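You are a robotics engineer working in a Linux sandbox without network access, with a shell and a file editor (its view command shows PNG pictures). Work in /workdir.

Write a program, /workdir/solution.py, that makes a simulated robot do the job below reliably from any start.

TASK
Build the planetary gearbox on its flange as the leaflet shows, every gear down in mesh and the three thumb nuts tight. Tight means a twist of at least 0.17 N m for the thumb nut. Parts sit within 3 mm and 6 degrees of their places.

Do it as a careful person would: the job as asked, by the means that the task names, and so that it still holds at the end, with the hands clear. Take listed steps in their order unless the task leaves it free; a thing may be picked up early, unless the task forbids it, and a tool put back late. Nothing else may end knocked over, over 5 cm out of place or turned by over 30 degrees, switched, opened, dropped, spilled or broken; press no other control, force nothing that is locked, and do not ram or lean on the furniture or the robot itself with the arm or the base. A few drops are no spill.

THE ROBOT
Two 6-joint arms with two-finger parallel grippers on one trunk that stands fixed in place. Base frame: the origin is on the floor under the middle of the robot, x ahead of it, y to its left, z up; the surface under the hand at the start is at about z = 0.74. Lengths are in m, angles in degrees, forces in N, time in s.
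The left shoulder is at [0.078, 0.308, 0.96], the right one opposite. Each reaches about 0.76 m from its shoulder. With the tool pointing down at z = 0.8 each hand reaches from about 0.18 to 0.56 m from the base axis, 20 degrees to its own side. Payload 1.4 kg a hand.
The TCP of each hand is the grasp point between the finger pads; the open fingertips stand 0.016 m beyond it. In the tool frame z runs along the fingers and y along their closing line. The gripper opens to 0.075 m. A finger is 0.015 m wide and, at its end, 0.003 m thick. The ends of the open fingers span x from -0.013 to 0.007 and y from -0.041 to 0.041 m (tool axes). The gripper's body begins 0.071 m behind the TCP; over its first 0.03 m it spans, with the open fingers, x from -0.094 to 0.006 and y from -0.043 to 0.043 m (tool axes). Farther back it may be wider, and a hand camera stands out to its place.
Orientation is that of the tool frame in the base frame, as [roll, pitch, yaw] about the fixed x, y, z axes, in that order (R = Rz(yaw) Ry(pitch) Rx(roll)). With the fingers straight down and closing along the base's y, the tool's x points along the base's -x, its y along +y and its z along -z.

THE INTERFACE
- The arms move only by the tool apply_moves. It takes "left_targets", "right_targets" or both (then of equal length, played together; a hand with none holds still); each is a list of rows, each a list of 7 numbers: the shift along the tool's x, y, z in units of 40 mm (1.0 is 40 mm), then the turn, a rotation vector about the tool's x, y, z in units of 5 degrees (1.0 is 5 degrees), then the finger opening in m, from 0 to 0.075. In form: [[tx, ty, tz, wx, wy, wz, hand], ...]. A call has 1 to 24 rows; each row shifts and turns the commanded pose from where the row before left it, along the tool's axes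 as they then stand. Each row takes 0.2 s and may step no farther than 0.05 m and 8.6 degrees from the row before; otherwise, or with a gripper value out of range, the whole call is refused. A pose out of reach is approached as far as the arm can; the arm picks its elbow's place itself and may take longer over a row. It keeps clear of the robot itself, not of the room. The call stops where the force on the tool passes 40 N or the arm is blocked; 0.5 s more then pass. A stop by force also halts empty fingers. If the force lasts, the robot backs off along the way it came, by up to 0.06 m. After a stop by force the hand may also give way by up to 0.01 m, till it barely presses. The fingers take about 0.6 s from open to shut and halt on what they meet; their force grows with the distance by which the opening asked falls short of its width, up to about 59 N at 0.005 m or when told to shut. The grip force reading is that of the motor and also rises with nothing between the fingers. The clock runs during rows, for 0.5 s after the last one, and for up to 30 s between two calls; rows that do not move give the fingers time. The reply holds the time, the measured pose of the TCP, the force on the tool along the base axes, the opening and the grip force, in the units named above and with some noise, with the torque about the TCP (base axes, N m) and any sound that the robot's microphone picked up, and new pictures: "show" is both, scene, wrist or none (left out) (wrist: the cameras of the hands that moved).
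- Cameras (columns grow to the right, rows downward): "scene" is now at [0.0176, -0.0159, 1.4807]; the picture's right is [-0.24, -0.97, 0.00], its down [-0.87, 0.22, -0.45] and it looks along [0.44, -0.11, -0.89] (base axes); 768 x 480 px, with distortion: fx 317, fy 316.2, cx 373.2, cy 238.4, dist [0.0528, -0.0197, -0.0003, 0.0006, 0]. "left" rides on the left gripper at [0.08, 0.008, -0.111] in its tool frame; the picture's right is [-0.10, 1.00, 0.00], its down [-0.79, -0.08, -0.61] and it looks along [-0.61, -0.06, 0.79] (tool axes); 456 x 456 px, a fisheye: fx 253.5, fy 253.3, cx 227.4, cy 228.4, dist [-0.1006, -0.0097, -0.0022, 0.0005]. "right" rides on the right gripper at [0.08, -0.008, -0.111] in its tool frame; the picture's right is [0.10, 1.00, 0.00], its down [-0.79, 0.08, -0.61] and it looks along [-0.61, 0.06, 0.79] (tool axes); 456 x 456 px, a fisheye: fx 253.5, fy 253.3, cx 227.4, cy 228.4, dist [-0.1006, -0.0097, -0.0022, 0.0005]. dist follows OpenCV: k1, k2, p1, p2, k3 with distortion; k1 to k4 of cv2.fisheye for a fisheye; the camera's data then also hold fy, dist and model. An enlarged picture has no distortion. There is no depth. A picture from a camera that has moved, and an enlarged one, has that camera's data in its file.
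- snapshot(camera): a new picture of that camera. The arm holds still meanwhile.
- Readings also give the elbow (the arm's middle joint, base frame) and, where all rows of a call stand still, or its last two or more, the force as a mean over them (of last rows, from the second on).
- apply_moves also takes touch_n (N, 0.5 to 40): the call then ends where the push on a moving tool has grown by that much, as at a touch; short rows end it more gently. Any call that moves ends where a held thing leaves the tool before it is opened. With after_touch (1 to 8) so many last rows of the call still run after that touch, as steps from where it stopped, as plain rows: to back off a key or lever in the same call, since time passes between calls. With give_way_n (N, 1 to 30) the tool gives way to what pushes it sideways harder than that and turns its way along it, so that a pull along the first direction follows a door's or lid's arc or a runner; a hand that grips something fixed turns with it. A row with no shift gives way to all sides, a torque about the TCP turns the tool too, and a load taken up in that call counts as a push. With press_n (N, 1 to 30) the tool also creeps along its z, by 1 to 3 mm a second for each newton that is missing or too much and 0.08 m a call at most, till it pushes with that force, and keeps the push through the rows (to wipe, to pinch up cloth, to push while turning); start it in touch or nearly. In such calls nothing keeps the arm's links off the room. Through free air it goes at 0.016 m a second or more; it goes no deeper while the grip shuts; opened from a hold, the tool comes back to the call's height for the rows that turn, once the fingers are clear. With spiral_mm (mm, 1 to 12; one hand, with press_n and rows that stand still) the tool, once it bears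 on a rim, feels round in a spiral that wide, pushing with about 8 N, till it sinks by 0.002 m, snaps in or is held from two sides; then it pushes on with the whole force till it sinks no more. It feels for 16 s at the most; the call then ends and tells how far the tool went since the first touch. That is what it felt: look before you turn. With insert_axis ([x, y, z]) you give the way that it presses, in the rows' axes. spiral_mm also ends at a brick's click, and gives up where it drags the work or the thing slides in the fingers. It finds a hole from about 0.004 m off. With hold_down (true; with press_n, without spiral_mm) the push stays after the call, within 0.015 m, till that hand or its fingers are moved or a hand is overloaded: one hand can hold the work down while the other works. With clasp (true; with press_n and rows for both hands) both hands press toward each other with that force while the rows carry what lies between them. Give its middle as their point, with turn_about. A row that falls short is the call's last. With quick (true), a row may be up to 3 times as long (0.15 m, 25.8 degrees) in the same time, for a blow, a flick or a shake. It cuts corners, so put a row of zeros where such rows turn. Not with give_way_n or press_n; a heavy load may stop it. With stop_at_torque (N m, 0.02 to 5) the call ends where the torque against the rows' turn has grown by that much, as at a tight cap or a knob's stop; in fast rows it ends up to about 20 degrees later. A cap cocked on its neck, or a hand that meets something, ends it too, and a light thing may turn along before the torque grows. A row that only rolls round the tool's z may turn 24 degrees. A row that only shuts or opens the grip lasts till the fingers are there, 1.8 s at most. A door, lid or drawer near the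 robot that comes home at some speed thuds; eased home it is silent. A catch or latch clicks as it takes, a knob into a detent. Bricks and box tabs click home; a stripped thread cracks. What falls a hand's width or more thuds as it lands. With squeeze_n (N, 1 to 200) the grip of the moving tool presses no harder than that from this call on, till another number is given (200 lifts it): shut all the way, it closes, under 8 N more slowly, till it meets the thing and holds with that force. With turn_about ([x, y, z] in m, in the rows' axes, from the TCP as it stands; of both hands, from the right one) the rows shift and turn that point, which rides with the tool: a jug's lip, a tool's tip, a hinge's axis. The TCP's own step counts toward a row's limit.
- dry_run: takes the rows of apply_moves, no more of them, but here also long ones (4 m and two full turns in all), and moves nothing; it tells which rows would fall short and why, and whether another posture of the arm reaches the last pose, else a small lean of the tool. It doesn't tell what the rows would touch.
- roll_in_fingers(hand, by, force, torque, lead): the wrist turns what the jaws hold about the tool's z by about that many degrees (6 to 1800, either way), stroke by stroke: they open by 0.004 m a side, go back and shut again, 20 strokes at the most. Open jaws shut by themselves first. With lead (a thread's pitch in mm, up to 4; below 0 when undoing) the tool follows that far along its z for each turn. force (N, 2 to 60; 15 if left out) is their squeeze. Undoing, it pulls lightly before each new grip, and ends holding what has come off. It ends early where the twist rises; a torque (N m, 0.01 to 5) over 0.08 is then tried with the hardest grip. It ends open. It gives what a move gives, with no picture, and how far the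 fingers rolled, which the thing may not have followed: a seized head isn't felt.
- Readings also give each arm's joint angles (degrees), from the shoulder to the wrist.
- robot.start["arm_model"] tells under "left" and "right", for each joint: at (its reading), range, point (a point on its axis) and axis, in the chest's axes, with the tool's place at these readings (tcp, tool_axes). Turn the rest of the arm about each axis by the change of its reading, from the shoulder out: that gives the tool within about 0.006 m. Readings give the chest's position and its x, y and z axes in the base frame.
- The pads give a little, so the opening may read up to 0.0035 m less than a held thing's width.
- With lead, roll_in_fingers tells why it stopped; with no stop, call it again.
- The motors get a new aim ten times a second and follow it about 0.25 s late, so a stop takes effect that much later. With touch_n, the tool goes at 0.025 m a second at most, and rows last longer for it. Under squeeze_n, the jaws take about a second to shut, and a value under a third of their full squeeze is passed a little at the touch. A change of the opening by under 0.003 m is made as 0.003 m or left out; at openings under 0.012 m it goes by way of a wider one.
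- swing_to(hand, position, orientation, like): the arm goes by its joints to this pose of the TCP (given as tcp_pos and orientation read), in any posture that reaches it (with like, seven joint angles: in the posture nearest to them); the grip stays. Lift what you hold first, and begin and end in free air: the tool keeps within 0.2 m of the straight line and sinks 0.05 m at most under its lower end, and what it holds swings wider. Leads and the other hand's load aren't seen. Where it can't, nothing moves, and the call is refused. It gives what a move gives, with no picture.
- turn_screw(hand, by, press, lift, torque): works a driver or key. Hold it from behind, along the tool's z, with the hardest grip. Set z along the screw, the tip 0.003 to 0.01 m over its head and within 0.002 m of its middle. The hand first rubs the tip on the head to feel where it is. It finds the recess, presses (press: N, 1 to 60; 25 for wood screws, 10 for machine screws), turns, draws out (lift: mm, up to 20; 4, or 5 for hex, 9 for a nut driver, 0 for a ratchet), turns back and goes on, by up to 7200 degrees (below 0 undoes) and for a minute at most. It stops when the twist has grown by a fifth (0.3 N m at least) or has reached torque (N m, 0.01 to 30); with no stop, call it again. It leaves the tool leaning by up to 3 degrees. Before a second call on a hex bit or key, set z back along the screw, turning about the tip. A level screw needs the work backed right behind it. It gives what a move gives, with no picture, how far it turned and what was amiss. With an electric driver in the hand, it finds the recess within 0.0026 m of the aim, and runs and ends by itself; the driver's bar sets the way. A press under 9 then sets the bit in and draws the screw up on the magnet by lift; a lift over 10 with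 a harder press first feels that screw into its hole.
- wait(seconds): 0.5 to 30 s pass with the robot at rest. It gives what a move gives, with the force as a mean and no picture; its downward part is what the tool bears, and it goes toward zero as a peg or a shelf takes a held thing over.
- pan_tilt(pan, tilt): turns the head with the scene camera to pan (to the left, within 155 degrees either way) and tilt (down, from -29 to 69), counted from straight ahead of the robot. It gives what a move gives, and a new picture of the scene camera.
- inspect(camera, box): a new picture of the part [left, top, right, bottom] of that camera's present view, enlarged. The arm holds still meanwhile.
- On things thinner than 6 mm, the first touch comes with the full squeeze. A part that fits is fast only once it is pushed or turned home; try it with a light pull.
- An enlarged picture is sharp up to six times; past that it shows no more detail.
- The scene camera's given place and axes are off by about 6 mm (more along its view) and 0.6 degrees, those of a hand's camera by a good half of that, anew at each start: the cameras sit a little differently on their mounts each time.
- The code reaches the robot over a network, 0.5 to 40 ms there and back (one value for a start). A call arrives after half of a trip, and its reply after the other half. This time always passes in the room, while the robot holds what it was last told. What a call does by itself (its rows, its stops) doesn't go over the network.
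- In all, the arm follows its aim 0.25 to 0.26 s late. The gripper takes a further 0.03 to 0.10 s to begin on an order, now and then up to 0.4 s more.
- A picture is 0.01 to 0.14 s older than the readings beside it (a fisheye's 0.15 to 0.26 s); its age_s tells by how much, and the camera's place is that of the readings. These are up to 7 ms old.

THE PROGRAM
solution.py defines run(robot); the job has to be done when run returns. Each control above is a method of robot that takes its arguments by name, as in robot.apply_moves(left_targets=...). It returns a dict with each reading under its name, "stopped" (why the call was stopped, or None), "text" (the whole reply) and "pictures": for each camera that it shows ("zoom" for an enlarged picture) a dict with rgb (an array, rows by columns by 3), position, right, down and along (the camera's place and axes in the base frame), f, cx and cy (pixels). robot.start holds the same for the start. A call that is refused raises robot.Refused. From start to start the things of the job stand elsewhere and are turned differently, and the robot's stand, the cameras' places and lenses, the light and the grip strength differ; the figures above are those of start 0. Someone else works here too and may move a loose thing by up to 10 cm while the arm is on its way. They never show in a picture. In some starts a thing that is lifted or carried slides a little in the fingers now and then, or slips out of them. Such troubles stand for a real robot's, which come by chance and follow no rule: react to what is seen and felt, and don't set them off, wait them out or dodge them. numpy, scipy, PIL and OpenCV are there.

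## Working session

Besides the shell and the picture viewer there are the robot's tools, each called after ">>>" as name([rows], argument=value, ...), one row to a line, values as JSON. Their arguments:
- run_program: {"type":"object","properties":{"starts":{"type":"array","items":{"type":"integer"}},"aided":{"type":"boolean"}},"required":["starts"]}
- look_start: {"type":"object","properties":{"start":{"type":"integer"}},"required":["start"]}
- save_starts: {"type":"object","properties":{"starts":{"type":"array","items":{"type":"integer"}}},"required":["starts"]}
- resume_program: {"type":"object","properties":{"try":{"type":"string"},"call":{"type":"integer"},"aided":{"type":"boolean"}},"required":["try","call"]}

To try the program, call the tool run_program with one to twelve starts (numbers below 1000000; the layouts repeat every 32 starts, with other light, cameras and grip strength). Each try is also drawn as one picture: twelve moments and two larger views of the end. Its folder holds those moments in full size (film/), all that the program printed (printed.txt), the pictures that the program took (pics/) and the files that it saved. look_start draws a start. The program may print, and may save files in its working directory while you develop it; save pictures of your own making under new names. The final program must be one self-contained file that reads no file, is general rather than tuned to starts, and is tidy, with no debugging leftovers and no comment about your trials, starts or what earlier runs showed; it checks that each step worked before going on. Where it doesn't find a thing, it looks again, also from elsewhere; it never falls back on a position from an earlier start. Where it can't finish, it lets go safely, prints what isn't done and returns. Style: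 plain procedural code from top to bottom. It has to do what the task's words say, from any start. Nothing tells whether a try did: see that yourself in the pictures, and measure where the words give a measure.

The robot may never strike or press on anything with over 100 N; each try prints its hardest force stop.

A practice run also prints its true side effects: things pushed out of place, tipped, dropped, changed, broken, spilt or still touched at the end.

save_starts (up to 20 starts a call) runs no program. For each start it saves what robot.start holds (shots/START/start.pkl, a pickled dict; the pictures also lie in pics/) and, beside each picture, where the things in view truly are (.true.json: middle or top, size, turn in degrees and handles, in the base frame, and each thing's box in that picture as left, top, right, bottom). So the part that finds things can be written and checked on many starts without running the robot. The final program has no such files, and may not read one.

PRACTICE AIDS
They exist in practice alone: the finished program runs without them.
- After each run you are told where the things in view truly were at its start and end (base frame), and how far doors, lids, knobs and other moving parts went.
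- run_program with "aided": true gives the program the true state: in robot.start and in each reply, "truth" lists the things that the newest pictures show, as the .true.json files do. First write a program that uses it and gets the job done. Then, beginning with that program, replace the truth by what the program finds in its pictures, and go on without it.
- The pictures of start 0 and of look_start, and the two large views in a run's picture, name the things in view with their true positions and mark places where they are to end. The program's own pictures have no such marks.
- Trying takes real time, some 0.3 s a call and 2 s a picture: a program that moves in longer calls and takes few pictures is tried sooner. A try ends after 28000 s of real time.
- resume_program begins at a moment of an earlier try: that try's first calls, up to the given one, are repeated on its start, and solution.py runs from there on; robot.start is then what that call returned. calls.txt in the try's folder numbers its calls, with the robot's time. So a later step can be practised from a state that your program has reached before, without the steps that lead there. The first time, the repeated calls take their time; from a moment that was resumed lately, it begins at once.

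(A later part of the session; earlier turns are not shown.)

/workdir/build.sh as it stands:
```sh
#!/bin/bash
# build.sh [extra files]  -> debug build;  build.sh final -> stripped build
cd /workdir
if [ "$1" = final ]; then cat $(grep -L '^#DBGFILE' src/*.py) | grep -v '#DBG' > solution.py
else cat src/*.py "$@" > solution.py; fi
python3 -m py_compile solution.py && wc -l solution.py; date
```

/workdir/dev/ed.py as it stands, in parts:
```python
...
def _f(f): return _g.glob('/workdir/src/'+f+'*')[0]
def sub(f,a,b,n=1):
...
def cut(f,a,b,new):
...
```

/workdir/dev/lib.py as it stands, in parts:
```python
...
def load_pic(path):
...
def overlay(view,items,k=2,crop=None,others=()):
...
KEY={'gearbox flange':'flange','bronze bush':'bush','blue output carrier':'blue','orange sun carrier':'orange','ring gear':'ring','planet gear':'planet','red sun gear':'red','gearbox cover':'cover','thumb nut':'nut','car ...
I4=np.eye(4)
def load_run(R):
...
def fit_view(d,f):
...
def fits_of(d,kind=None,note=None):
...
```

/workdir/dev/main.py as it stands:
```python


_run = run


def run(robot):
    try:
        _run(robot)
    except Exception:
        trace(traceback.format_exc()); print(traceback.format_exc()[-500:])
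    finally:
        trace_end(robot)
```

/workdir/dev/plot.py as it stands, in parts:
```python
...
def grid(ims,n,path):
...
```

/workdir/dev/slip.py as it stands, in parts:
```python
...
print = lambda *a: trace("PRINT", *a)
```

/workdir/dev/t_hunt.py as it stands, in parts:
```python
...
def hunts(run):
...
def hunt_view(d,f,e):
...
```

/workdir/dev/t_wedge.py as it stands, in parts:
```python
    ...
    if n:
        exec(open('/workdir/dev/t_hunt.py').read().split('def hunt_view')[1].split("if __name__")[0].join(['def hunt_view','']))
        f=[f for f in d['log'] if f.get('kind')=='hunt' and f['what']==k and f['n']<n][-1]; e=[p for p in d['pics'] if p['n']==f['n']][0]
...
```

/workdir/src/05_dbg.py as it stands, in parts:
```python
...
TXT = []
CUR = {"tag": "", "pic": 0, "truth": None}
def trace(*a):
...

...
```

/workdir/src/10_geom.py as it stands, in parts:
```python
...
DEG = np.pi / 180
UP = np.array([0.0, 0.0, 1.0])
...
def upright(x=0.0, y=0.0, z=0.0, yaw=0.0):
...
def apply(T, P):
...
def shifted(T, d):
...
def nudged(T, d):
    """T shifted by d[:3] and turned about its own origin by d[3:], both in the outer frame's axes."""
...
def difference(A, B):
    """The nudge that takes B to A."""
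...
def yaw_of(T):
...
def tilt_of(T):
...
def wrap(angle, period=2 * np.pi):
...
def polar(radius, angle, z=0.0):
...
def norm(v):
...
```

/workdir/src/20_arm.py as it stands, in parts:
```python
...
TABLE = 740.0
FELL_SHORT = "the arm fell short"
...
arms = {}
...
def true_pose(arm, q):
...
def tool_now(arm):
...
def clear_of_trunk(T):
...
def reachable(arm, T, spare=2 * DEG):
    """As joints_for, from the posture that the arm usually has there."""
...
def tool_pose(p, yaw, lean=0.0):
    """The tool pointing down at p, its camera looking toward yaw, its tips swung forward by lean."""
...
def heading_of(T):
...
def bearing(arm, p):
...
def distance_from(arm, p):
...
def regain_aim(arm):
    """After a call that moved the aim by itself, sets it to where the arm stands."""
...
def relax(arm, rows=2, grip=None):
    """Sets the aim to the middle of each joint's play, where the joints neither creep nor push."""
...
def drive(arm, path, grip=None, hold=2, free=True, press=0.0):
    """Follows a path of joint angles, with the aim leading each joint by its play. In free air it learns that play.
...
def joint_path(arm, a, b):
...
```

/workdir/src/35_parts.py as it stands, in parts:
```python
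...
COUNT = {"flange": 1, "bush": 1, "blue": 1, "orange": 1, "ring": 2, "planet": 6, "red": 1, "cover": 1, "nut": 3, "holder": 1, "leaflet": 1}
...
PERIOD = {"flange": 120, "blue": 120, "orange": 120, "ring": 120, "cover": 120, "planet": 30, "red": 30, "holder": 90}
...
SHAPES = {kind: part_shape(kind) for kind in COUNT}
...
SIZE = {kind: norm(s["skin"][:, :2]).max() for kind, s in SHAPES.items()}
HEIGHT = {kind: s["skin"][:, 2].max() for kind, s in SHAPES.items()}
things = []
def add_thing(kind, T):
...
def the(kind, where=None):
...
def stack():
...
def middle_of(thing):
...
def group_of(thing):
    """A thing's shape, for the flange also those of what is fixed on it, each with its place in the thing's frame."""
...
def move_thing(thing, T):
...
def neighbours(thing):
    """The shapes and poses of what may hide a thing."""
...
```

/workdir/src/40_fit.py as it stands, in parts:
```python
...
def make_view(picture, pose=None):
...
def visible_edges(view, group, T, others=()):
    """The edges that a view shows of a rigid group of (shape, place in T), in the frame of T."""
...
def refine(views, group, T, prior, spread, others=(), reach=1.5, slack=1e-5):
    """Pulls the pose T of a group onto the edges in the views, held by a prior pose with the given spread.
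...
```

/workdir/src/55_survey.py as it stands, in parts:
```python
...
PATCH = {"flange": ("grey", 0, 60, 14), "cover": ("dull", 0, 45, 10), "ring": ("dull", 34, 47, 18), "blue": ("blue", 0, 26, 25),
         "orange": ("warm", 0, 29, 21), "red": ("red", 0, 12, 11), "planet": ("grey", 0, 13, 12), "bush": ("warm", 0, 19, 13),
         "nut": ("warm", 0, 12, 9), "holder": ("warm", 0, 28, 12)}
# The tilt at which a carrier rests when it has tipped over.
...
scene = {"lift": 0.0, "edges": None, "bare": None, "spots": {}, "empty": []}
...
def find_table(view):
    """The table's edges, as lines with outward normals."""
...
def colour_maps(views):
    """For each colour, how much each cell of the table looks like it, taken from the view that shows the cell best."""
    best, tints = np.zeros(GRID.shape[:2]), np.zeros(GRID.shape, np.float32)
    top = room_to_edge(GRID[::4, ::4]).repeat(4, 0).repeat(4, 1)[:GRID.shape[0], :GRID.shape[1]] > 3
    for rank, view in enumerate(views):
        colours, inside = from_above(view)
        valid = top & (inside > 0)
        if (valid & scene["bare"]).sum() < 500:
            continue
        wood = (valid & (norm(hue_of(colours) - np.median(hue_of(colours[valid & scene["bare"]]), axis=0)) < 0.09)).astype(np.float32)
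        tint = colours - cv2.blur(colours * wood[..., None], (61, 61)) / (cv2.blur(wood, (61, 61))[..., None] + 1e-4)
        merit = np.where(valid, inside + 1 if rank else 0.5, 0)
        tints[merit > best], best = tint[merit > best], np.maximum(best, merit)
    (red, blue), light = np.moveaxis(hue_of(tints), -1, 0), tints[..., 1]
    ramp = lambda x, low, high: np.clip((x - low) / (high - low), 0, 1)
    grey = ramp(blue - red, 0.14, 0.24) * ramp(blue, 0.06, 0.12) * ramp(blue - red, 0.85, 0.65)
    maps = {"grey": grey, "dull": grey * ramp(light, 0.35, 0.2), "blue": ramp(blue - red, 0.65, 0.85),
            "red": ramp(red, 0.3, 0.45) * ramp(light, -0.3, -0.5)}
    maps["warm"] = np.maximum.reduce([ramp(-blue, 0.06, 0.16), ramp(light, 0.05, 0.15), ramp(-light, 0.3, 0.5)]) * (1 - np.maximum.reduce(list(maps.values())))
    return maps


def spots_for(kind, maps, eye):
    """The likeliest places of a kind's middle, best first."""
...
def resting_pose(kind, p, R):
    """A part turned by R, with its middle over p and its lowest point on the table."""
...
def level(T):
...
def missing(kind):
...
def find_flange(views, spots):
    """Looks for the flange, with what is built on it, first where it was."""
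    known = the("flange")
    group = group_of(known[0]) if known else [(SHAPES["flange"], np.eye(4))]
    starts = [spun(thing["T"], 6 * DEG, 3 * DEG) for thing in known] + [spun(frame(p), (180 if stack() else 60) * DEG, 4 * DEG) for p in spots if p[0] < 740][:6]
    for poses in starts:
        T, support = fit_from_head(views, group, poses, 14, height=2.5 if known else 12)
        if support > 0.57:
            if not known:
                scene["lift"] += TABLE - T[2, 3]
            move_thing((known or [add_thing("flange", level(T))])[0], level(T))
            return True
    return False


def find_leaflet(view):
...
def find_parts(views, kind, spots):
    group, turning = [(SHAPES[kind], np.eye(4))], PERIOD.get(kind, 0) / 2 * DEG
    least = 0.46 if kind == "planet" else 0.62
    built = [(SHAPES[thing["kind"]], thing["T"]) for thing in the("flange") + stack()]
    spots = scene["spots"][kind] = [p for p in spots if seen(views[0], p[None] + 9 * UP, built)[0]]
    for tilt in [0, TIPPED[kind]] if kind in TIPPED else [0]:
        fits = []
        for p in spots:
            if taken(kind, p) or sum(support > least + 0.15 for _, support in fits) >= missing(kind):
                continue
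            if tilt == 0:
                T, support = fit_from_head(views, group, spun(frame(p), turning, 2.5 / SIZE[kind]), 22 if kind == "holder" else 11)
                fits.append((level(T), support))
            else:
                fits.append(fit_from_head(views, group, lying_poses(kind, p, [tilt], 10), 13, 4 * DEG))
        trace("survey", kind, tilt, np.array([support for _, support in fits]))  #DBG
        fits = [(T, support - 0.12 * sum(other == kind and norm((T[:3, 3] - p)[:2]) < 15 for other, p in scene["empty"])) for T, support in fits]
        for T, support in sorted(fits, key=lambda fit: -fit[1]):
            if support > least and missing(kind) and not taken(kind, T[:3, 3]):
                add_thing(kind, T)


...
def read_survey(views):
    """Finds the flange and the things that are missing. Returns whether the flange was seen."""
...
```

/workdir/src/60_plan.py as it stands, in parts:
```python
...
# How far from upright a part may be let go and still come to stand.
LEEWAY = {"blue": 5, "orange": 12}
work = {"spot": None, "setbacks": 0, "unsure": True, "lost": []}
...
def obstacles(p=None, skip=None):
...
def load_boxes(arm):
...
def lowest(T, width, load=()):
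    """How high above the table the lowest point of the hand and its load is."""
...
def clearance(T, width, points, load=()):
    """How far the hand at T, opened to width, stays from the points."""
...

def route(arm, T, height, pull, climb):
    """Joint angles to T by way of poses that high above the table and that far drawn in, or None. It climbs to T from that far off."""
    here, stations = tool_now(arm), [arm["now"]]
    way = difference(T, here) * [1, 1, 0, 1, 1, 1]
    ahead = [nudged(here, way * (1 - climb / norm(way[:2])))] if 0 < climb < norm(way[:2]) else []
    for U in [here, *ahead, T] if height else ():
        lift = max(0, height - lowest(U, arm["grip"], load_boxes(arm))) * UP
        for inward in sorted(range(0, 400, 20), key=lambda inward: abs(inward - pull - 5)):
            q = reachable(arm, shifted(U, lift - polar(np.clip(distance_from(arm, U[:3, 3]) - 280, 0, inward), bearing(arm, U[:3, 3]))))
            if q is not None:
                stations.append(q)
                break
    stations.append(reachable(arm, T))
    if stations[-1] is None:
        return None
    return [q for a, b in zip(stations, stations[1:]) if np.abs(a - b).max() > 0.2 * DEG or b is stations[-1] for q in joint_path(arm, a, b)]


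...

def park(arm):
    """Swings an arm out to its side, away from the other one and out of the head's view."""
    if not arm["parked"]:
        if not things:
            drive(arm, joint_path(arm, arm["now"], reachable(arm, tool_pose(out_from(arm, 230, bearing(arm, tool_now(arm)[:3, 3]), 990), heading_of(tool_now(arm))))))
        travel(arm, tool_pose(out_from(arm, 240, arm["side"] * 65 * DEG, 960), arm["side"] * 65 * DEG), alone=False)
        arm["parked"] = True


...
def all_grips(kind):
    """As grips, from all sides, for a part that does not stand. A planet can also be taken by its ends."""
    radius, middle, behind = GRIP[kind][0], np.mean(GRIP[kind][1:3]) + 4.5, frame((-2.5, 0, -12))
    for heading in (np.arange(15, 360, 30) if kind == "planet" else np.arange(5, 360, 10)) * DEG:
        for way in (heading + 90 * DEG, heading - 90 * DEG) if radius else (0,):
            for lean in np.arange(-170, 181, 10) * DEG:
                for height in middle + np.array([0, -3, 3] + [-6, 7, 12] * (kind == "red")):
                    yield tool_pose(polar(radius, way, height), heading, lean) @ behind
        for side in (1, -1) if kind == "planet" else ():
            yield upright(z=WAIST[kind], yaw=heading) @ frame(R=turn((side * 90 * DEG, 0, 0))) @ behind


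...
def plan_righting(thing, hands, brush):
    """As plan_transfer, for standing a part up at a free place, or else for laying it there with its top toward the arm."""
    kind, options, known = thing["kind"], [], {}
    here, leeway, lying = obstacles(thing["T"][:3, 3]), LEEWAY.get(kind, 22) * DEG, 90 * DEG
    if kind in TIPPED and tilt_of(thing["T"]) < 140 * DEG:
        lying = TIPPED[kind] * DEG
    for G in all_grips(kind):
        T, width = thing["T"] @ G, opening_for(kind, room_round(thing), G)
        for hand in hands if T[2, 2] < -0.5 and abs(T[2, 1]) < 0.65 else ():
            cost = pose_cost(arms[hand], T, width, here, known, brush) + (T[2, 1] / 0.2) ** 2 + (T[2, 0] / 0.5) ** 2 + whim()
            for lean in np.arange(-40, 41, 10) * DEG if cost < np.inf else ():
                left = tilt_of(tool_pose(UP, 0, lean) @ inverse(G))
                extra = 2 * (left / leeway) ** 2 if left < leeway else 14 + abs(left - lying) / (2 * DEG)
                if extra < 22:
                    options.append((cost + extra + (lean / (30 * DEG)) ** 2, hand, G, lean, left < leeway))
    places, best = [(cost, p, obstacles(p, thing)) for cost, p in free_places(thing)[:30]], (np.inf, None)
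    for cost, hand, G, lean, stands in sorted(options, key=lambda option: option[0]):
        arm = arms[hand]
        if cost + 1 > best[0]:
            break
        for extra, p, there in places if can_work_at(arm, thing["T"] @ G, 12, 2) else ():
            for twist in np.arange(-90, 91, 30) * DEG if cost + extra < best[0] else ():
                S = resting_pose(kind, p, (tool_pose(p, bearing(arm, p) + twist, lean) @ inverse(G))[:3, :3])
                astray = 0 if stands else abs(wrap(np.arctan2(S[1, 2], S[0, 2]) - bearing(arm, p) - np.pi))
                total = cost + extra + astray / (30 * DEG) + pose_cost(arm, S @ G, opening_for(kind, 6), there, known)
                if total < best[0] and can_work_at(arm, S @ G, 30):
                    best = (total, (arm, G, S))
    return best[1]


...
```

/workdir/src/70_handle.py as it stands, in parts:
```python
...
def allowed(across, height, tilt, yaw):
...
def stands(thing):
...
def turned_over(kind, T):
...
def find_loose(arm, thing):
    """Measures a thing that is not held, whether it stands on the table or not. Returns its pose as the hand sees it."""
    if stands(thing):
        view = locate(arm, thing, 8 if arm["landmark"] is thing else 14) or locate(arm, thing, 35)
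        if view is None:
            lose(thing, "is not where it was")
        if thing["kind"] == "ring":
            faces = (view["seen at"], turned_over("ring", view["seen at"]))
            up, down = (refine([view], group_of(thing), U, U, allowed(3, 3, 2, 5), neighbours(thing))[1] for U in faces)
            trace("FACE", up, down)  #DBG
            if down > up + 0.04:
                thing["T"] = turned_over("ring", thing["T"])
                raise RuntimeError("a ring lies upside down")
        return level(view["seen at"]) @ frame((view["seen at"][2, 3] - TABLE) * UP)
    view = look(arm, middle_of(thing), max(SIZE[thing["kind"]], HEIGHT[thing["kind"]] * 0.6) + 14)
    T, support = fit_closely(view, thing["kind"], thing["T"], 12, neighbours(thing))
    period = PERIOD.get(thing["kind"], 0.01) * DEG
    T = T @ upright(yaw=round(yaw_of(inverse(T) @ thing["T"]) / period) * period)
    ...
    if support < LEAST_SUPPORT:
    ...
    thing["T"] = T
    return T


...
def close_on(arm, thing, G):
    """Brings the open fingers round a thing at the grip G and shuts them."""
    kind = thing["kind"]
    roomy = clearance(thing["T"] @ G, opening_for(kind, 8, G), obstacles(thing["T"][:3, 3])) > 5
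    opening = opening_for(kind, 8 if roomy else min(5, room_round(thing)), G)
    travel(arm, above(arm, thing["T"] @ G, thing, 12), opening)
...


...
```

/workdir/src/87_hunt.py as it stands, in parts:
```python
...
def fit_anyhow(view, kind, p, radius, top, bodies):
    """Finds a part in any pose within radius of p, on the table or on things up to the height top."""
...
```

```bash
cd /workdir; cat dev/t_hunt.py; cat dev/t_right.py; cat dev/ed.py; grep -n "def \|^class" dev/lib.py; cat dev/t_survey.py
```

```text
import sys; sys.path.insert(0,'/workdir/dev')
exec(open('/workdir/dev/lib.py').read())
def hunts(run):
    d=load_run(run); st=pickle.load(open(sorted(glob.glob(d['dir']+'/state_*.pkl'))[0],'rb')); scene.update(st['scene']); things[:]=[t for t in st['things'] if t['kind']=='leaflet']
    for f in d['log']:
        if f.get('kind')=='hunt':
            e=[p for p in d['pics'] if p['n']==f['n']][0]
            yield d,f,e
def hunt_view(d,f,e):
    v=make_view(load_pic(e['file']),f['pose']); v['blockers']=[(gripper_shape(round(e['width'][e['camera']])),f['blockers'][0][1],0.9)]
    return v,[(SHAPES[k],T) for k,T in f['bodies']]
if __name__=='__main__':
  for a in sys.argv[1:]:
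    run,ns=a.split(':'); ns=[int(n) for n in ns.split(',')]
    for d,f,e in hunts(run.replace('/','_start')):
        if f['n'] not in ns: continue
        v,b=hunt_view(d,f,e); k=f['what']; t=time.time()
        T,s=fit_anyhow(v,k,f['p'],f['radius'],f['top'],b)
        print(run,f['n'],k,'was %.2f'%f['support'],None if f['T'] is None else int(tilt_of(f['T'])/DEG),'now %.2f'%s,None if T is None else (int(tilt_of(T)/DEG),apply(T,UP*HEIGHT[k]/2)),'%.0fs'%(time.time()-t),[(t['tilt'],np.array(t['centre'])*1000) for t in e['truth'] if KEY.get(t['name'])==k and norm(np.array(t['centre'][:2])*1000-f['p'][:2])<130],flush=True)
import sys; sys.path.insert(0,'/workdir/dev')
exec(open('/workdir/dev/lib.py').read())
R=sys.argv[1]; d=load_run(R); files=sorted(glob.glob(d['dir']+'/state_*.pkl')); rng=np.random.default_rng(int(sys.argv[2]))
for kind,tilt in (('blue',44),('blue',44),('orange',46),('planet',90),('planet',90),('nut',90),('nut',180),('nut',180),('red',90),('bush',66),('bush',180),('ring',180),('blue',180),('cover',150)):
    st=pickle.load(open(files[2],'rb')); arms.clear(); arms.update(st['arms']); things[:]=st['things']; scene.update(st['scene']); work.update(st['work'])
    for a in arms.values(): a['errors']=np.r_[a['errors'][:14],np.zeros(6)]
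    th=the(kind,'table')[rng.integers(len(the(kind,'table')))]
    th['T']=resting_pose(kind,th['T'][:3,3],turn((0,0,rng.random()*6.3))@turn((0,tilt*DEG,0)))
    out=[]
    for k in range(4):
        t=time.time(); pl=plan_righting(th,HANDS,0)
        if pl is None: out.append('NONE %.0fs'%(time.time()-t)); break
        arm,G,S=pl; ln=lambda T:np.arctan2(T[2,0],-T[2,2])/DEG
        out.append('%s r%.0f lean %.0f -> r%.0f lean %.0f tilt %.0f (%.0fs)'%(arm['hand'][0],distance_from(arm,th['T'][:3,3]),ln(th['T']@G),distance_from(arm,S[:3,3]),ln(S@G),tilt_of(S)/DEG,time.time()-t))
        th['T']=S
        if tilt_of(S)<LEEWAY.get(kind,22)*DEG: break
    print(kind,tilt,' | '.join(out),flush=True)
print(np.arctan2(*(lambda T:(T[2,0],-T[2,2]))(tool_pose((0,0,0),0,20*DEG)))/DEG)
import glob as _g
def _f(f): return _g.glob('/workdir/src/'+f+'*')[0]
def sub(f,a,b,n=1):
    f=_f(f); s=open(f).read(); assert s.count(a)>=1,(f,a); assert n==0 or s.count(a)==1,('many',f,a); open(f,'w').write(s.replace(a,b))
def cut(f,a,b,new):
    f=_f(f); s=open(f).read(); i=s.index(a); j=s.index(b,i+1) if b else len(s); open(f,'w').write(s[:i]+new+s[j:])
5:def load_pic(path):
7:def overlay(view,items,k=2,crop=None,others=()):
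20:def load_run(R):
27:class FakeRobot:
28:    def __init__(s,start): s.start=start
29:def truthT(t): return upright(t['centre'][0]*1000,t['centre'][1]*1000,740,t['yaw']*DEG)
31:def fit_view(d,f):
35:def fits_of(d,kind=None,note=None):
exec(open('/workdir/dev/lib.py').read())
import time
ims=[]
for R in sys.argv[1:]:
  for D in sorted(glob.glob('/workdir/runs/'+R+'*')):
    if not os.path.exists(D+'/log.pkl'): continue
    d=load_run(D); things.clear(); TXT.clear(); scene.update(lift=0.,edges=None); t0=time.time()
    views=[make_view(load_pic(f[:-4])) for f in sorted(glob.glob(D+'/pics/*.png'),key=lambda f:int(os.path.basename(f).split('_')[0]))[3:10]]
    find_table(views[0]); ok=read_survey(views)
    err=[]
    for t in d['pics'][0]['truth'] or []:
        k=KEY[t['name']]; c=np.array(t['centre'])*1000
        if the(k): err.append(min((middle_of(x)[:2]-c[:2] for x in the(k)),key=norm))
    err=np.array(err or [[0,0]])
    print(D[14:],ok,'%.0fs'%(time.time()-t0),'missing',{k:missing(k) for k in COUNT if missing(k)},'lift %.1f'%scene['lift'],'err',err.mean(0),'spread %.1f'%norm(err-err.mean(0)).max())
    print('    ',' '.join(' '.join(l.split()[3:]) for l in TXT).replace('0.','.'))
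    im=overlay(views[0],[([(SHAPES[x['kind']],I4)],x['T']) for x in things],k=2)
    for p in GRID[::2,::2][np.abs(room_to_edge(GRID[::2,::2]))<1.5]: cv2.circle(im,tuple((project(views[0],p)*2).astype(int).tolist()),1,(0,0,255))
    ims.append(cv2.resize(im[100:720,160:1400],None,fx=.52,fy=.52,interpolation=cv2.INTER_AREA))
grid(ims[:9],3,'/tmp/p.png')
```

```bash
cd /workdir; grep -H "   travel" runs/02[356]_start*/log.txt | awk '$10<0' | sed -E 's/runs.//; s/.log.txt//; s/ +/ /g' | cut -c1-110; cat > dev/t_survey2.py <<'E'
import sys; sys.path.insert(0,'/workdir/dev')
exec(open('/workdir/dev/lib.py').read())
for R in sys.argv[1:]:
  for D in sorted(glob.glob('/workdir/runs/'+R+'*')):
    if not os.path.exists(D+'/log.pkl'): continue
    d=load_run(D); things.clear(); TXT.clear(); scene.update(lift=0.,edges=None,spots={},empty=[]); t0=time.time()
    views=[make_view(load_pic(e['file'])) for e in d['pics'][:7]]
    for v in views: v['number']=0
    find_table(views[0]); ok=read_survey(views); err=[]
    for t in d['pics'][0]['truth'] or []:
        k=KEY[t['name']]; c=np.array(t['centre'])*1000
        if the(k): err.append(min((middle_of(x)[:2]-c[:2] for x in the(k)),key=norm))
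    err=np.array(err or [[0,0]])
    print(D[14:],'' if ok else 'NOFLANGE',{k:missing(k) for k in COUNT if missing(k)},'spread %.0f'%norm(err-err.mean(0)).max(),' '.join(' '.join(l.split()[3:]) for l in TXT if ' nut ' in l or ' planet ' in l).replace('0.','.'),flush=True)
E
python3 - <<'E'
exec(open('/workdir/dev/ed.py').read())
sub('55','''"red": ("red", 0, 12, 11), "planet": ("grey", 0, 13, 12), "bush": ("warm", 0, 19, 13),
         "nut": ("warm", 0, 12, 9), "holder": ("warm", 0, 28, 12)}''','''"red": ("red", 0, 12, 11), "bush": ("warm", 0, 19, 13), "holder": ("warm", 0, 28, 12),
         "nut": ("warm", 0, 12, 9), "planet": ("grey", 0, 13, 12)}''')
E
./build.sh dev/main.py; (python3 dev/t_survey2.py 026 > /tmp/a.txt 2>&1 &  python3 dev/t_survey2.py 025 023 > /tmp/b.txt 2>&1; wait); cat /tmp/a.txt /tmp/b.txt
```

```text
025_start36: 267.4 p42 travel left 160 200 0 spare -4.70 rows 17 [463.99 352.44 785.44]
025_start39: 309.1 p54 travel left 160 200 0 spare -20.00 rows 13 [314.59 73.31 788.71]
025_start41: 835.0 p217 travel right 160 200 0 spare -10.36 rows 31 [375.77 9.53 791.68]
026_start68: 215.3 p34 travel left 160 200 0 spare -4.08 rows 21 [327.42 189.61 808.6 ]
026_start68: 345.8 p60 travel right 160 200 0 spare -20.00 rows 22 [ 161.43 -517.41 960. ]
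026_start70: 487.7 p175 travel left 160 200 0 spare -1.49 rows 22 [484.27 54.52 780.13]
026_start71: 997.3 p189 travel right 160 200 0 spare -0.67 rows 16 [ 583.96 -377.09 785.24]
026_start75: 553.3 p100 travel right 160 200 0 spare -0.79 rows 22 [327.09 -99.76 893.93]
2478 solution.py
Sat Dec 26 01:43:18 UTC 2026
026_start64  {} spread 6 nut 0 [.88 .91 .95] planet 0 [.72 .73 .75 .75 .69 .72]
026_start65  {} spread 7 nut 0 [.88 .92 .92] planet 0 [.66 .66 .67 .65 .67 .65]
026_start66  {} spread 7 nut 0 [.9 .94 .94] planet 0 [.72 .71 .73 .73 .68 .68]
026_start67  {'nut': 1} spread 323 nut 0 [.93 .93 .35 .38] planet 0 [.69 .7 .69 .66 .38 .66 .68]
026_start68  {} spread 6 nut 0 [.9 .92 .94] planet 0 [.71 .72 .71 .71 .71 .7 ]
026_start69  {} spread 7 nut 0 [.9 .92 .93] planet 0 [.67 .69 .65 .65 .67 .26 .64]
026_start70  {'nut': 1} spread 65 nut 0 [.91 .91] planet 0 [.68 .68 .7 .33 .67 .66 .64]
026_start71  {} spread 8 nut 0 [.9 .94 .94] planet 0 [.72 .71 .71 .7 .73 .7 ]
026_start72  {} spread 7 nut 0 [.9 .94 .95] planet 0 [.74 .69 .69 .7 .36 .47 .69 .69]
026_start73  {} spread 7 nut 0 [.91 .93 .95] planet 0 [.71 .69 .68 .69 .67 .67]
026_start74  {} spread 6 nut 0 [.93 .92 .94] planet 0 [.7 .69 .69 .7 .7 .67]
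026_start75  {} spread 7 nut 0 [.92 .92 .92] planet 0 [.71 .72 .68 .65 .63 .68]
025_start32  {} spread 7 nut 0 [.92 .91 .93] planet 0 [.72 .73 .73 .72 .71 .71]
025_start33  {} spread 7 nut 0 [.88 .9 .89] planet 0 [.68 .68 .67 .66 .69 .67]
025_start34  {} spread 7 nut 0 [.91 .93 .93] planet 0 [.69 .69 .73 .69 .61 .65]
025_start35  {} spread 7 nut 0 [.9 .94 .93] planet 0 [.7 .7 .68 .7 .67 .69]
025_start36  {} spread 7 nut 0 [.87 .94 .93] planet 0 [.7 .71 .7 .7 .66 .68]
025_start37  {} spread 7 nut 0 [.91 .94 .94] planet 0 [.72 .63 .68 .67 .29 .49 .7 .32 .68]
025_start38  {} spread 6 nut 0 [.93 .93 .91] planet 0 [.73 .74 .74 .71 .71 .7 ]
025_start39  {} spread 7 nut 0 [.88 .94 .93] planet 0 [.69 .69 .68 .68 .68 .69]
025_start40  {} spread 7 nut 0 [.91 .94 .96] planet 0 [.74 .72 .77 .73 .71 .72]
025_start41  {} spread 7 nut 0 [.91 .94 .94] planet 0 [.7 .71 .71 .7 .69 .71]
025_start42  {} spread 6 nut 0 [.93 .91 .96] planet 0 [.72 .73 .74 .77 .73 .72]
025_start43  {} spread 7 nut 0 [.93 .92 .91] planet 0 [.73 .73 .69 .66 .7 .7 ]
023_start0  {} spread 9 nut 0 [.89 .92 .95] planet 0 [.7 .71 .72 .68 .68 .7 ]
023_start1  {} spread 7 nut 0 [.89 .92 .94] planet 0 [.75 .73 .75 .74 .77 .73]
023_start10  {} spread 6 nut 0 [.91 .93 .94] planet 0 [.7 .72 .7 .72 .71 .69]
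023_start11  {} spread 7 nut 0 [.93 .92 .95] planet 0 [.73 .73 .66 .68 .62 .68]
023_start2  {} spread 7 nut 0 [.91 .94 .94] planet 0 [.77 .76 .75 .77 .72 .72]
023_start3  {} spread 7 nut 0 [.94 .93 .89] planet 0 [.71 .7 .63 .71 .67 .69]
023_start4  {} spread 7 nut 0 [.91 .94 .95] planet 0 [.69 .73 .7 .71 .69 .68]
023_start5  {} spread 7 nut 0 [.91 .92 .92] planet 0 [.73 .73 .72 .76 .26 .7 .45 .7 ]
023_start6  {} spread 8 nut 0 [.91 .9 .92] planet 0 [.72 .73 .74 .73 .7 .71]
023_start7  {} spread 6 nut 0 [.91 .95 .96] planet 0 [.72 .73 .71 .73 .72 .72]
023_start8  {} spread 9 nut 0 [.89 .94 .96] planet 0 [.73 .76 .73 .75 .74 .36 .71]
023_start9  {} spread 7 nut 0 [.91 .95 .95] planet 0 [.74 .74 .73 .74 .75 .72]
```

```bash
cd /workdir; python3 - <<'E'
exec(open('/workdir/dev/ed.py').read())
sub('55','''"bush": ("warm", 0, 19, 13), "holder": ("warm", 0, 28, 12),
         "nut": ("warm", 0, 12, 9), "planet": ("grey", 0, 13, 12)}''','''"bush": ("metal", 0, 19, 13), "holder": ("warm", 0, 28, 12),
         "nut": ("metal", 0, 12, 9), "planet": ("metal", 0, 13, 12)}''')
sub('55','''    return maps


def spots_for''','''    # Glare can make brass as white as steel.
    return dict(maps, metal=np.minimum(maps["warm"] + grey, 1))


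def spots_for''')
sub('55','''        if support > 0.57:
            if not known:
                scene["lift"] += TABLE - T[2, 3]
            move_thing((known or [add_thing("flange", level(T))])[0], level(T))
            return True''','''        if support > 0.57:
            if known:
                was = yaw_of(known[0]["T"])
                move_thing(known[0], upright(*T[:2, 3], TABLE, was + wrap(yaw_of(T) - was, 120 * DEG)))
            else:
                scene["lift"] += TABLE - T[2, 3]
                add_thing("flange", level(T))
            return True''')
sub('55','(180 if stack() else 60) * DEG','60 * DEG')
cut('60','def route(','def park(','''def raised(arm, T, height, pull, righted):
    """Joint angles for the pose T lifted that high above the table and about that far drawn in, or None."""
    way = bearing(arm, T[:3, 3])
    if righted:
        T = tool_pose(T[:3, 3], way + np.clip(wrap(heading_of(T) - way), -80 * DEG, 80 * DEG), 10 * DEG)
    lift = max(0, height - lowest(T, arm["grip"], load_boxes(arm))) * UP
    for inward in sorted(range(-60, 400, 20), key=lambda inward: abs(inward - pull - 5)):
        q = reachable(arm, shifted(T, lift - polar(min(inward, max(0, distance_from(arm, T[:3, 3]) - 280)), way)))
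        if q is not None:
            return q
    return None


def route(arm, T, height, pull, climb, righted):
    """Joint angles to T by way of raised poses. It climbs to T from so far off."""
    here = tool_now(arm)
    way = difference(T, here) * [1, 1, 0, 1, 1, 1]
    ahead = [nudged(here, way * (1 - climb / norm(way[:2])))] if 0 < climb < norm(way[:2]) else []
    stations = [raised(arm, U, height, pull, righted) for U in [here, *ahead, T] if height]
    if righted:
        stations = [raised(arm, here, height / 2, 0, False), *stations, raised(arm, T, height / 2, 0, False)]
    stations = [arm["now"]] + [q for q in stations if q is not None] + [reachable(arm, T)]
    if stations[-1] is None:
        raise RuntimeError("a pose is out of reach")
    return [q for a, b in zip(stations, stations[1:]) if np.abs(a - b).max() > 0.2 * DEG or b is stations[-1] for q in joint_path(arm, a, b)]


def clear_route(arm, T, width):
    """The lowest route to T that keeps well clear of everything, or else the roomiest that touches nothing."""
    points, load = obstacles(), load_boxes(arm)
    room_at = lambda U: min(clearance(U, width, points, load), lowest(U, width, load))
    least, options = min(room_at(tool_now(arm)), room_at(T)) - 2, []
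    low_ways = [(height, 0, climb, False) for height in (50, 70) for climb in (140, 190, 240)] if arm["held"] and lowest(T, width, load) > 90 else []
    high_ways = [(height, pull, 0, righted) for righted in (False, True) for height, pull in ((75, 0), (135, 0), (135, 80), (160, 200))]
    for way in low_ways + [(0, 0, 0, False)] + high_ways:
        path = route(arm, T, *way)
        poses = [true_pose(arm, (a + b) / 2) for a, b in zip(path, path[1:])] + [true_pose(arm, q) for q in path]
        away = np.array([min(norm(U[:3, 3] - T[:3, 3]), norm(U[:3, 3] - tool_now(arm)[:3, 3])) for U in poses])
        room = np.array([room_at(U) - 3 * (not clear_of_trunk(U)) for U in poses])
        spare = (room - np.minimum(min(least, 14) + 0.3 * away, 20)).min()
        if (room >= np.minimum(least + 0.05 * away, 2)).all():
            options.append((spare, path))
            if spare >= 0:
                break
    trace("   travel", arm["hand"], way, "spare", max([float(o[0]) for o in options], default=-99.0), T[:3, 3])  #DBG
    if not options:
        raise RuntimeError("no clear way was found")
    return max(options, key=lambda option: option[0])[1]


def travel(arm, T, grip=None, alone=True):
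    """Takes the hand to T, with the other arm parked."""
    for other in arms.values():
        if alone and other is not arm:
            park(other)
    regain_aim(arm)
    path = clear_route(arm, T, arm["width"] if grip is None else grip)
    arm["parked"] = False
    stopped = drive(arm, path, grip)
    if stopped and (stopped != FELL_SHORT or norm((tool_now(arm) - T)[:3, 3]) > 20):
        raise RuntimeError("the arm was stopped on its way")
    relax(arm)


''')
sub('60','LEEWAY = {"blue": 5, "orange": 12}','LEEWAY = {"blue": 5, "orange": 14, "red": 22, "planet": 32, "bush": 38, "nut": 42, "ring": 42, "cover": 35}')
sub('60','LEEWAY.get(kind, 22)','LEEWAY[kind]')
sub('70','LEEWAY.get(kind, 22)','LEEWAY[kind]')
sub('60','np.array([0, -3, 3] + [-6, 7, 12] * (kind == "red"))','np.array([0, -2, 2, -4, 4] + [-7, 8, 12] * (kind == "red"))')
E
./build.sh dev/main.py;  (python3 dev/t_survey2.py 026 025_start3 > /tmp/a.txt 2>&1 &  python3 dev/t_survey2.py 025_start4 023 > /tmp/b.txt 2>&1; wait); cat /tmp/a.txt /tmp/b.txt | sed -E 's/ \.[0-3][0-9]?//g' | awk '{print}' | cut -c4-140 | head -14; cat /tmp/a.txt /tmp/b.txt | grep -c '{}'
```

```text
2499 solution.py
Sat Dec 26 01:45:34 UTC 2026
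_start64  {} spread 6 nut 0 [.88 .91 .53 .95] planet 0 [.69 .72 .75 .73 .72 .75]
_start65  {} spread 7 nut 0 [.88 .92 .92] planet 0 [.65 .66 .67 .66 .67 .65]
_start66  {} spread 7 nut 0 [.9 .94 .94] planet 0 [.68 .73 .71 .68 .72 .73]
_start67  {} spread 9 nut 0 [.9 .93 .93] planet 0 [.69 .66 .68 .69 .66 .7 ]
_start68  {} spread 6 nut 0 [.9 .92 .94] planet 0 [.7 .71 .72 .72 .71 .71]
_start69  {} spread 7 nut 0 [.9 .4 .92 .93] planet 0 [.64 .65 .67 .65 .67 .69]
_start70  {} spread 6 nut 0 [.88 .91 .91] planet 0 [.64 .67 .68 .68 .7 .66]
_start71  {} spread 8 nut 0 [.9 .94 .94] planet 0 [.71 .71 .72 .7 .73 .7 ]
_start72  {} spread 7 nut 0 [.9 .94 .95] planet 0 [.69 .7 .69 .69 .74 .7 ]
_start73  {} spread 7 nut 0 [.91 .93 .95] planet 0 [.67 .69 .68 .71 .69 .66]
_start74  {} spread 6 nut 0 [.93 .92 .57 .94] planet 0 [.7 .67 .7 .69 .7 .69]
_start75  {} spread 7 nut 0 [.92 .92 .51 .92] planet 0 [.65 .68 .71 .72 .68 .63]
_start32  {} spread 7 nut 0 [.54 .92 .91 .93] planet 0 [.71 .71 .72 .73 .72 .73]
_start33  {} spread 7 nut 0 [.88 .9 .89] planet 0 [.68 .66 .67 .68 .69 .67]
36
```

```bash
cd /workdir; sed -n 27,40p dev/lib.py; cat > dev/t_face.py <<'E'
import sys; sys.path.insert(0,'/workdir/dev')
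exec(open('/workdir/dev/lib.py').read())
def merits(v,k,T,o):
    g=[(SHAPES[k],I4)]; out=[]
    for U in (T,turned_over(k,T)):
        V,s,_=refine([v],g,U,U,allowed(3,3,2,5),o); out.append((s,len(visible_edges(v,g,V,o)[0])))
    return out
for R in sys.argv[1:]:
    d=load_run(R); res={}
    for f in fits_of(d):
        k=f['group'][0][0]
        if k in('nut','bush','ring') and f['note'] in ('','find') and f['support']>.55 and abs(f['T'][2,2])>.98 and [p for p in d['pics'] if p['n']==f['n']][0]['camera']!='scene':
            v,g,o=fit_view(d,f); T=f['T']; up=T[2,2]>0
            (su,nu),(sd,nd)=merits(v,k,T if up else turned_over(k,T),o)
            res.setdefault((k,bool(up)),[]).append('%.2f/%.2f'%(sd-su,(sd-.35)*nd**.5/((su-.35)*nu**.5)))
    print(R[4:],' '.join('%s%s %s'%(k,'' if up else 'DOWN',' '.join(x[::2] if up else x).replace('0.','.')) for (k,up),x in res.items()),flush=True)
E
python3 dev/t_face.py 026_start65 026_start69 026_start75 026_start67 > /tmp/a.txt & python3 dev/t_face.py 026_start70 026_start71 026_start74 026_start68 > /tmp/b.txt; wait; cat /tmp/a.txt /tmp/b.txt
```

```text
class FakeRobot:
    def __init__(s,start): s.start=start
def truthT(t): return upright(t['centre'][0]*1000,t['centre'][1]*1000,740,t['yaw']*DEG)
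SH=dict(SHAPES); SH[HUB['kind']]=HUB; SH[TIP['kind']]=TIP
def fit_view(d,f):
    e=[p for p in d['pics'] if p['n']==f['n']][0]; v=make_view(load_pic(e['file']),f['pose']); h=e['camera']
    v['blockers']=[((SHAPES[k] if k else gripper_shape(round(e['width'][h]))),T,0.9) for k,T in f['blockers']]
    return v,[(SH[k],T) for k,T in f['group']],[(SH[k],T) for k,T in f['others']]
def fits_of(d,kind=None,note=None):
    cam={p['n']:p['camera'] for p in d['pics']}
    return [f for f in d['log'] if f.get('kind')=='fit' and cam.get(f['n'],'scene')!='scene' and kind in (None,f['group'][0][0]) and note in (None,f['note'])]
start65 ring -.08/.70 -.07/.69 nut -.23/.54 -.21/.55 bush -.22/.49 bushDOWN .01/1.10
start69 bush -.25/.48 ring -.06/.69 -.08/.68 -.07/.67 nut -.24/.53 -.24/.50 -.25/.51 -.25/.54 -.14/.72 -.21/.56 -.34/.34 nutDOWN .02/1.24 .09/1.30 .11/1.29
start75 bush -.22/.57 ring -.07/.68 -.10/.64 -.09/.66 -.06/.70 nut -.13/.76 -.21/.55 -.18/.62 nutDOWN .06/1.39 .03/1.22 .12/1.47
start67 bush -.21/.56 -.27/.48 -.22/.56 ring -.07/.67 -.08/.66
start70 
start71 bush -.26/.48 -.23/.53 -.17/.60 -.27/.48 ring -.08/.66 -.05/.71 nut -.20/.58 -.21/.55 -.24/.48 -.32/.43 -.27/.47 -.20/.63
start74 nut -.24/.52 -.22/.56 -.23/.50 -.17/.66 -.31/.41 -.21/.57 bush -.21/.58 -.18/.65 -.22/.56 ring -.07/.69 -.08/.69 -.05/.74 -.07/.69 -.06/.69
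start68 bush -.22/.55 -.26/.53 -.30/.44 -.28/.43 -.21/.53 -.21/.56 -.26/.50 -.25/.51 ring -.06/.69 -.09/.68 nut -.22/.57 -.25/.49 -.31/.35 -.30/.33 -.34/.43 -.28/.47 -.21/.58
```

```bash
cd /workdir; python3 - <<'E'
exec(open('/workdir/dev/ed.py').read())
cut('70','        if thing["kind"] == "ring":\n','        return level(view','''        if kind in ("ring", "nut", "bush"):
            faces = (view["seen at"], turned_over(kind, view["seen at"]))
            up, down = (refine([view], group_of(thing), U, U, allowed(3, 3, 2, 5), neighbours(thing))[1] for U in faces)
            trace("FACE", up, down)  #DBG
            if down > up + (0.04 if kind == "ring" else -0.06):
                thing["T"] = resting_pose(kind, thing["T"][:3, 3], turned_over(kind, thing["T"])[:3, :3])
                raise RuntimeError(f"the {kind} lies upside down")
''')
sub('70','''    if stands(thing):
        view = locate''','''    kind = thing["kind"]
    if stands(thing):
        view = locate''')
sub('70','''max(SIZE[thing["kind"]], HEIGHT[thing["kind"]] * 0.6) + 14)
    T, support = fit_closely(view, thing["kind"], thing["T"], 12, neighbours(thing))
    period = PERIOD.get(thing["kind"], 0.01) * DEG''','''max(SIZE[kind], HEIGHT[kind] * 0.6) + 14)
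    T, support = fit_closely(view, kind, thing["T"], 12, neighbours(thing))
    period = PERIOD.get(kind, 0.01) * DEG''')
sub('55','least = 0.46 if kind == "planet" else 0.62','least = {"planet": 0.46, "nut": 0.72}.get(kind, 0.62)')
E
./build.sh dev/main.py; cat > /tmp/t.py <<'E'
exec(open('/workdir/dev/t_hunt.py').read().split("if __name__")[0])
ims=[]
_c=could_lie; _f=fit_closely
def fit_closely(*a):
    T,s=_f(*a); CUR['last']=(T,s); return T,s
def could_lie(kind,T,floor,bodies):
    r=_c(kind,T,floor,bodies); print('    ',r,'%.2f'%CUR['last'][1],apply(T,UP*HEIGHT[kind]/2).round(),int(tilt_of(T)/DEG)); return r
for a in sys.argv[1:]:
    run,ns=a.split(':'); ns=[int(n) for n in ns.split(',')]
    for d,f,e in hunts(run.replace('/','_start')):
        if f['n'] not in ns: continue
        v,b=hunt_view(d,f,e); k=f['what']; t=time.time()
        T,s=fit_anyhow(v,k,f['p'],f['radius'],f['top'],b)
        print(run,f['n'],k,'now %.2f'%s,None if T is None else (int(tilt_of(T)/DEG),apply(T,UP*HEIGHT[k]/2).round()),'%.0fs'%(time.time()-t),[(t['tilt'],np.array(t['centre'])*1000) for t in e['truth'] if KEY.get(t['name'])==k and norm(np.array(t['centre'][:2])*1000-f['p'][:2])<130],flush=True)
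        im=overlay(v,[([(SHAPES[k],I4)],T)] if T is not None else [],1,None,b); ims.append(cv2.resize(im,(390,390)))
grid(ims,4,'/tmp/p.png')
E
python3 /tmp/t.py 026/64:259,261 026/67:217,219
```

```text
2500 solution.py
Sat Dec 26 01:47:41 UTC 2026
     False 0.64 [350. -60. 782.] 10
     False 0.59 [273. -40. 767.] 14
     False 0.69 [344. -65. 795.] 13
     False 0.70 [273. -44. 775.] 65
026/64 259 nut now 0.00 None 5s [(90, array([337., -89., 839.]))]
     True 0.64 [341. -20. 747.] 2
     False 0.64 [282. -23. 791.] 10
     False 0.60 [283. -34. 797.] 10
     True 0.62 [339. -43. 791.] 11
     False 0.76 [341. -64. 798.] 86
     False 0.68 [340. -33. 797.] 136
026/64 261 nut now 0.64 (2, array([341., -20., 747.])) 5s [(90, array([337., -89., 839.]))]
     False 0.53 [356.  28. 755.] 5
     False 0.47 [347.  28. 759.] 13
     False 0.51 [342.  25. 742.] 10
     False 0.46 [354.   7. 762.] 12
     True 0.55 [356.   7. 786.] 69
     False 0.56 [344.   7. 782.] 68
     False 0.54 [354.   8. 778.] 114
     True 0.48 [358.  13. 801.] 63
026/67 217 ring now 0.52 (69, array([356.,   7., 786.])) 37s [(0, array([357.,  53., 773.])), (52, array([353.,  11., 785.]))]
     False 0.63 [356.  30. 753.] 176
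     False 0.50 [384.  26. 750.] 10
     False 0.51 [360.  33. 770.] 6
     False 0.58 [361.  32. 774.] 151
     False 0.54 [433.  62. 852.] 87
     False 0.46 [432. -11. 872.] 84
     False 0.47 [454.  28. 852.] 43
     False 0.55 [433.  67. 861.] 85
026/67 219 ring now 0.00 None 32s [(0, array([357.,  53., 773.])), (52, array([353.,  11., 785.]))]
```

View /tmp/p.png

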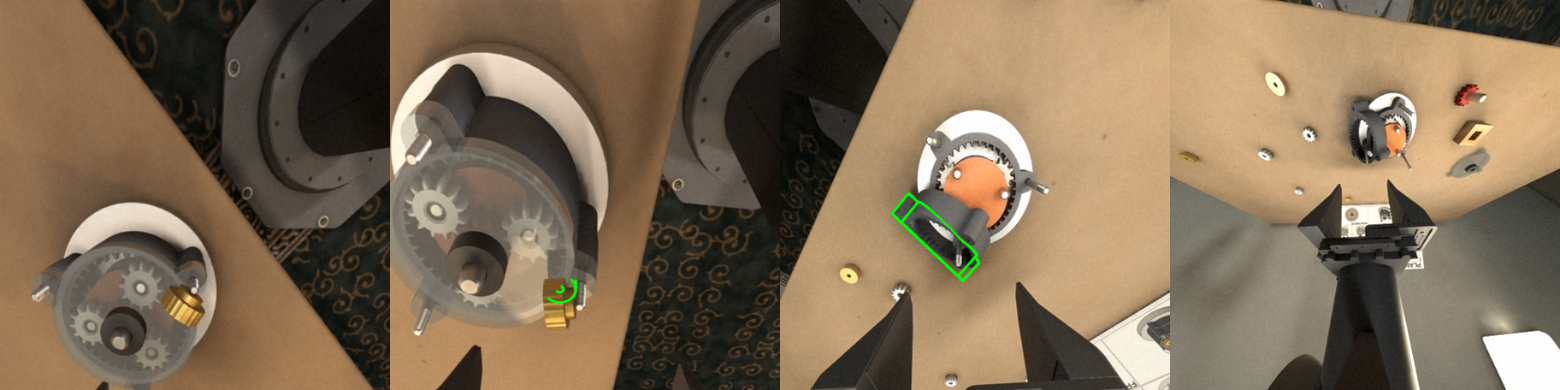

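```bash
cd /workdir; python3 - <<'E'
import glob,re
for f in sorted(glob.glob('runs/0[12]*_start*/log.txt')):
    L=open(f).read().split('\n'); grip=None; sim=-99; n=0; out=[]; slides=[]
    for l in L:
        w=l.split()
        if len(w)<4: continue
        try: t=float(w[0])
        except: continue
        if w[2]=='grip': grip=(t,w[3]); n+=1
        if w[2]=='SLIPPED': sim=t
        if ('held thing left' in l and 'STOP' in l) and t-sim>8 and grip: out.append('%s %.0fs#%d'%(grip[1],t-grip[0],n)); sim=t
        elif 'slipped out' in l and 'SETBACK' in l and t-sim>15 and grip: out.append('%s %.0fs#%d*'%(grip[1],t-grip[0],n)); sim=t
    if out: print(f[5:-8],n,out)
E
```

```text
023_start10 29 ['ring 3s#15']
023_start3 16 ['planet 23s#16']
023_start4 26 ['nut 6s#26']
023_start6 25 ['ring 7s#5', 'planet 6s#17']
025_start33 21 ['blue 7s#9']
025_start34 38 ['blue 7s#9', 'blue 6s#12']
026_start65 7 ['bush 6s#7']
026_start68 27 ['bush 12s#3']
026_start75 22 ['blue 38s#4*']
```

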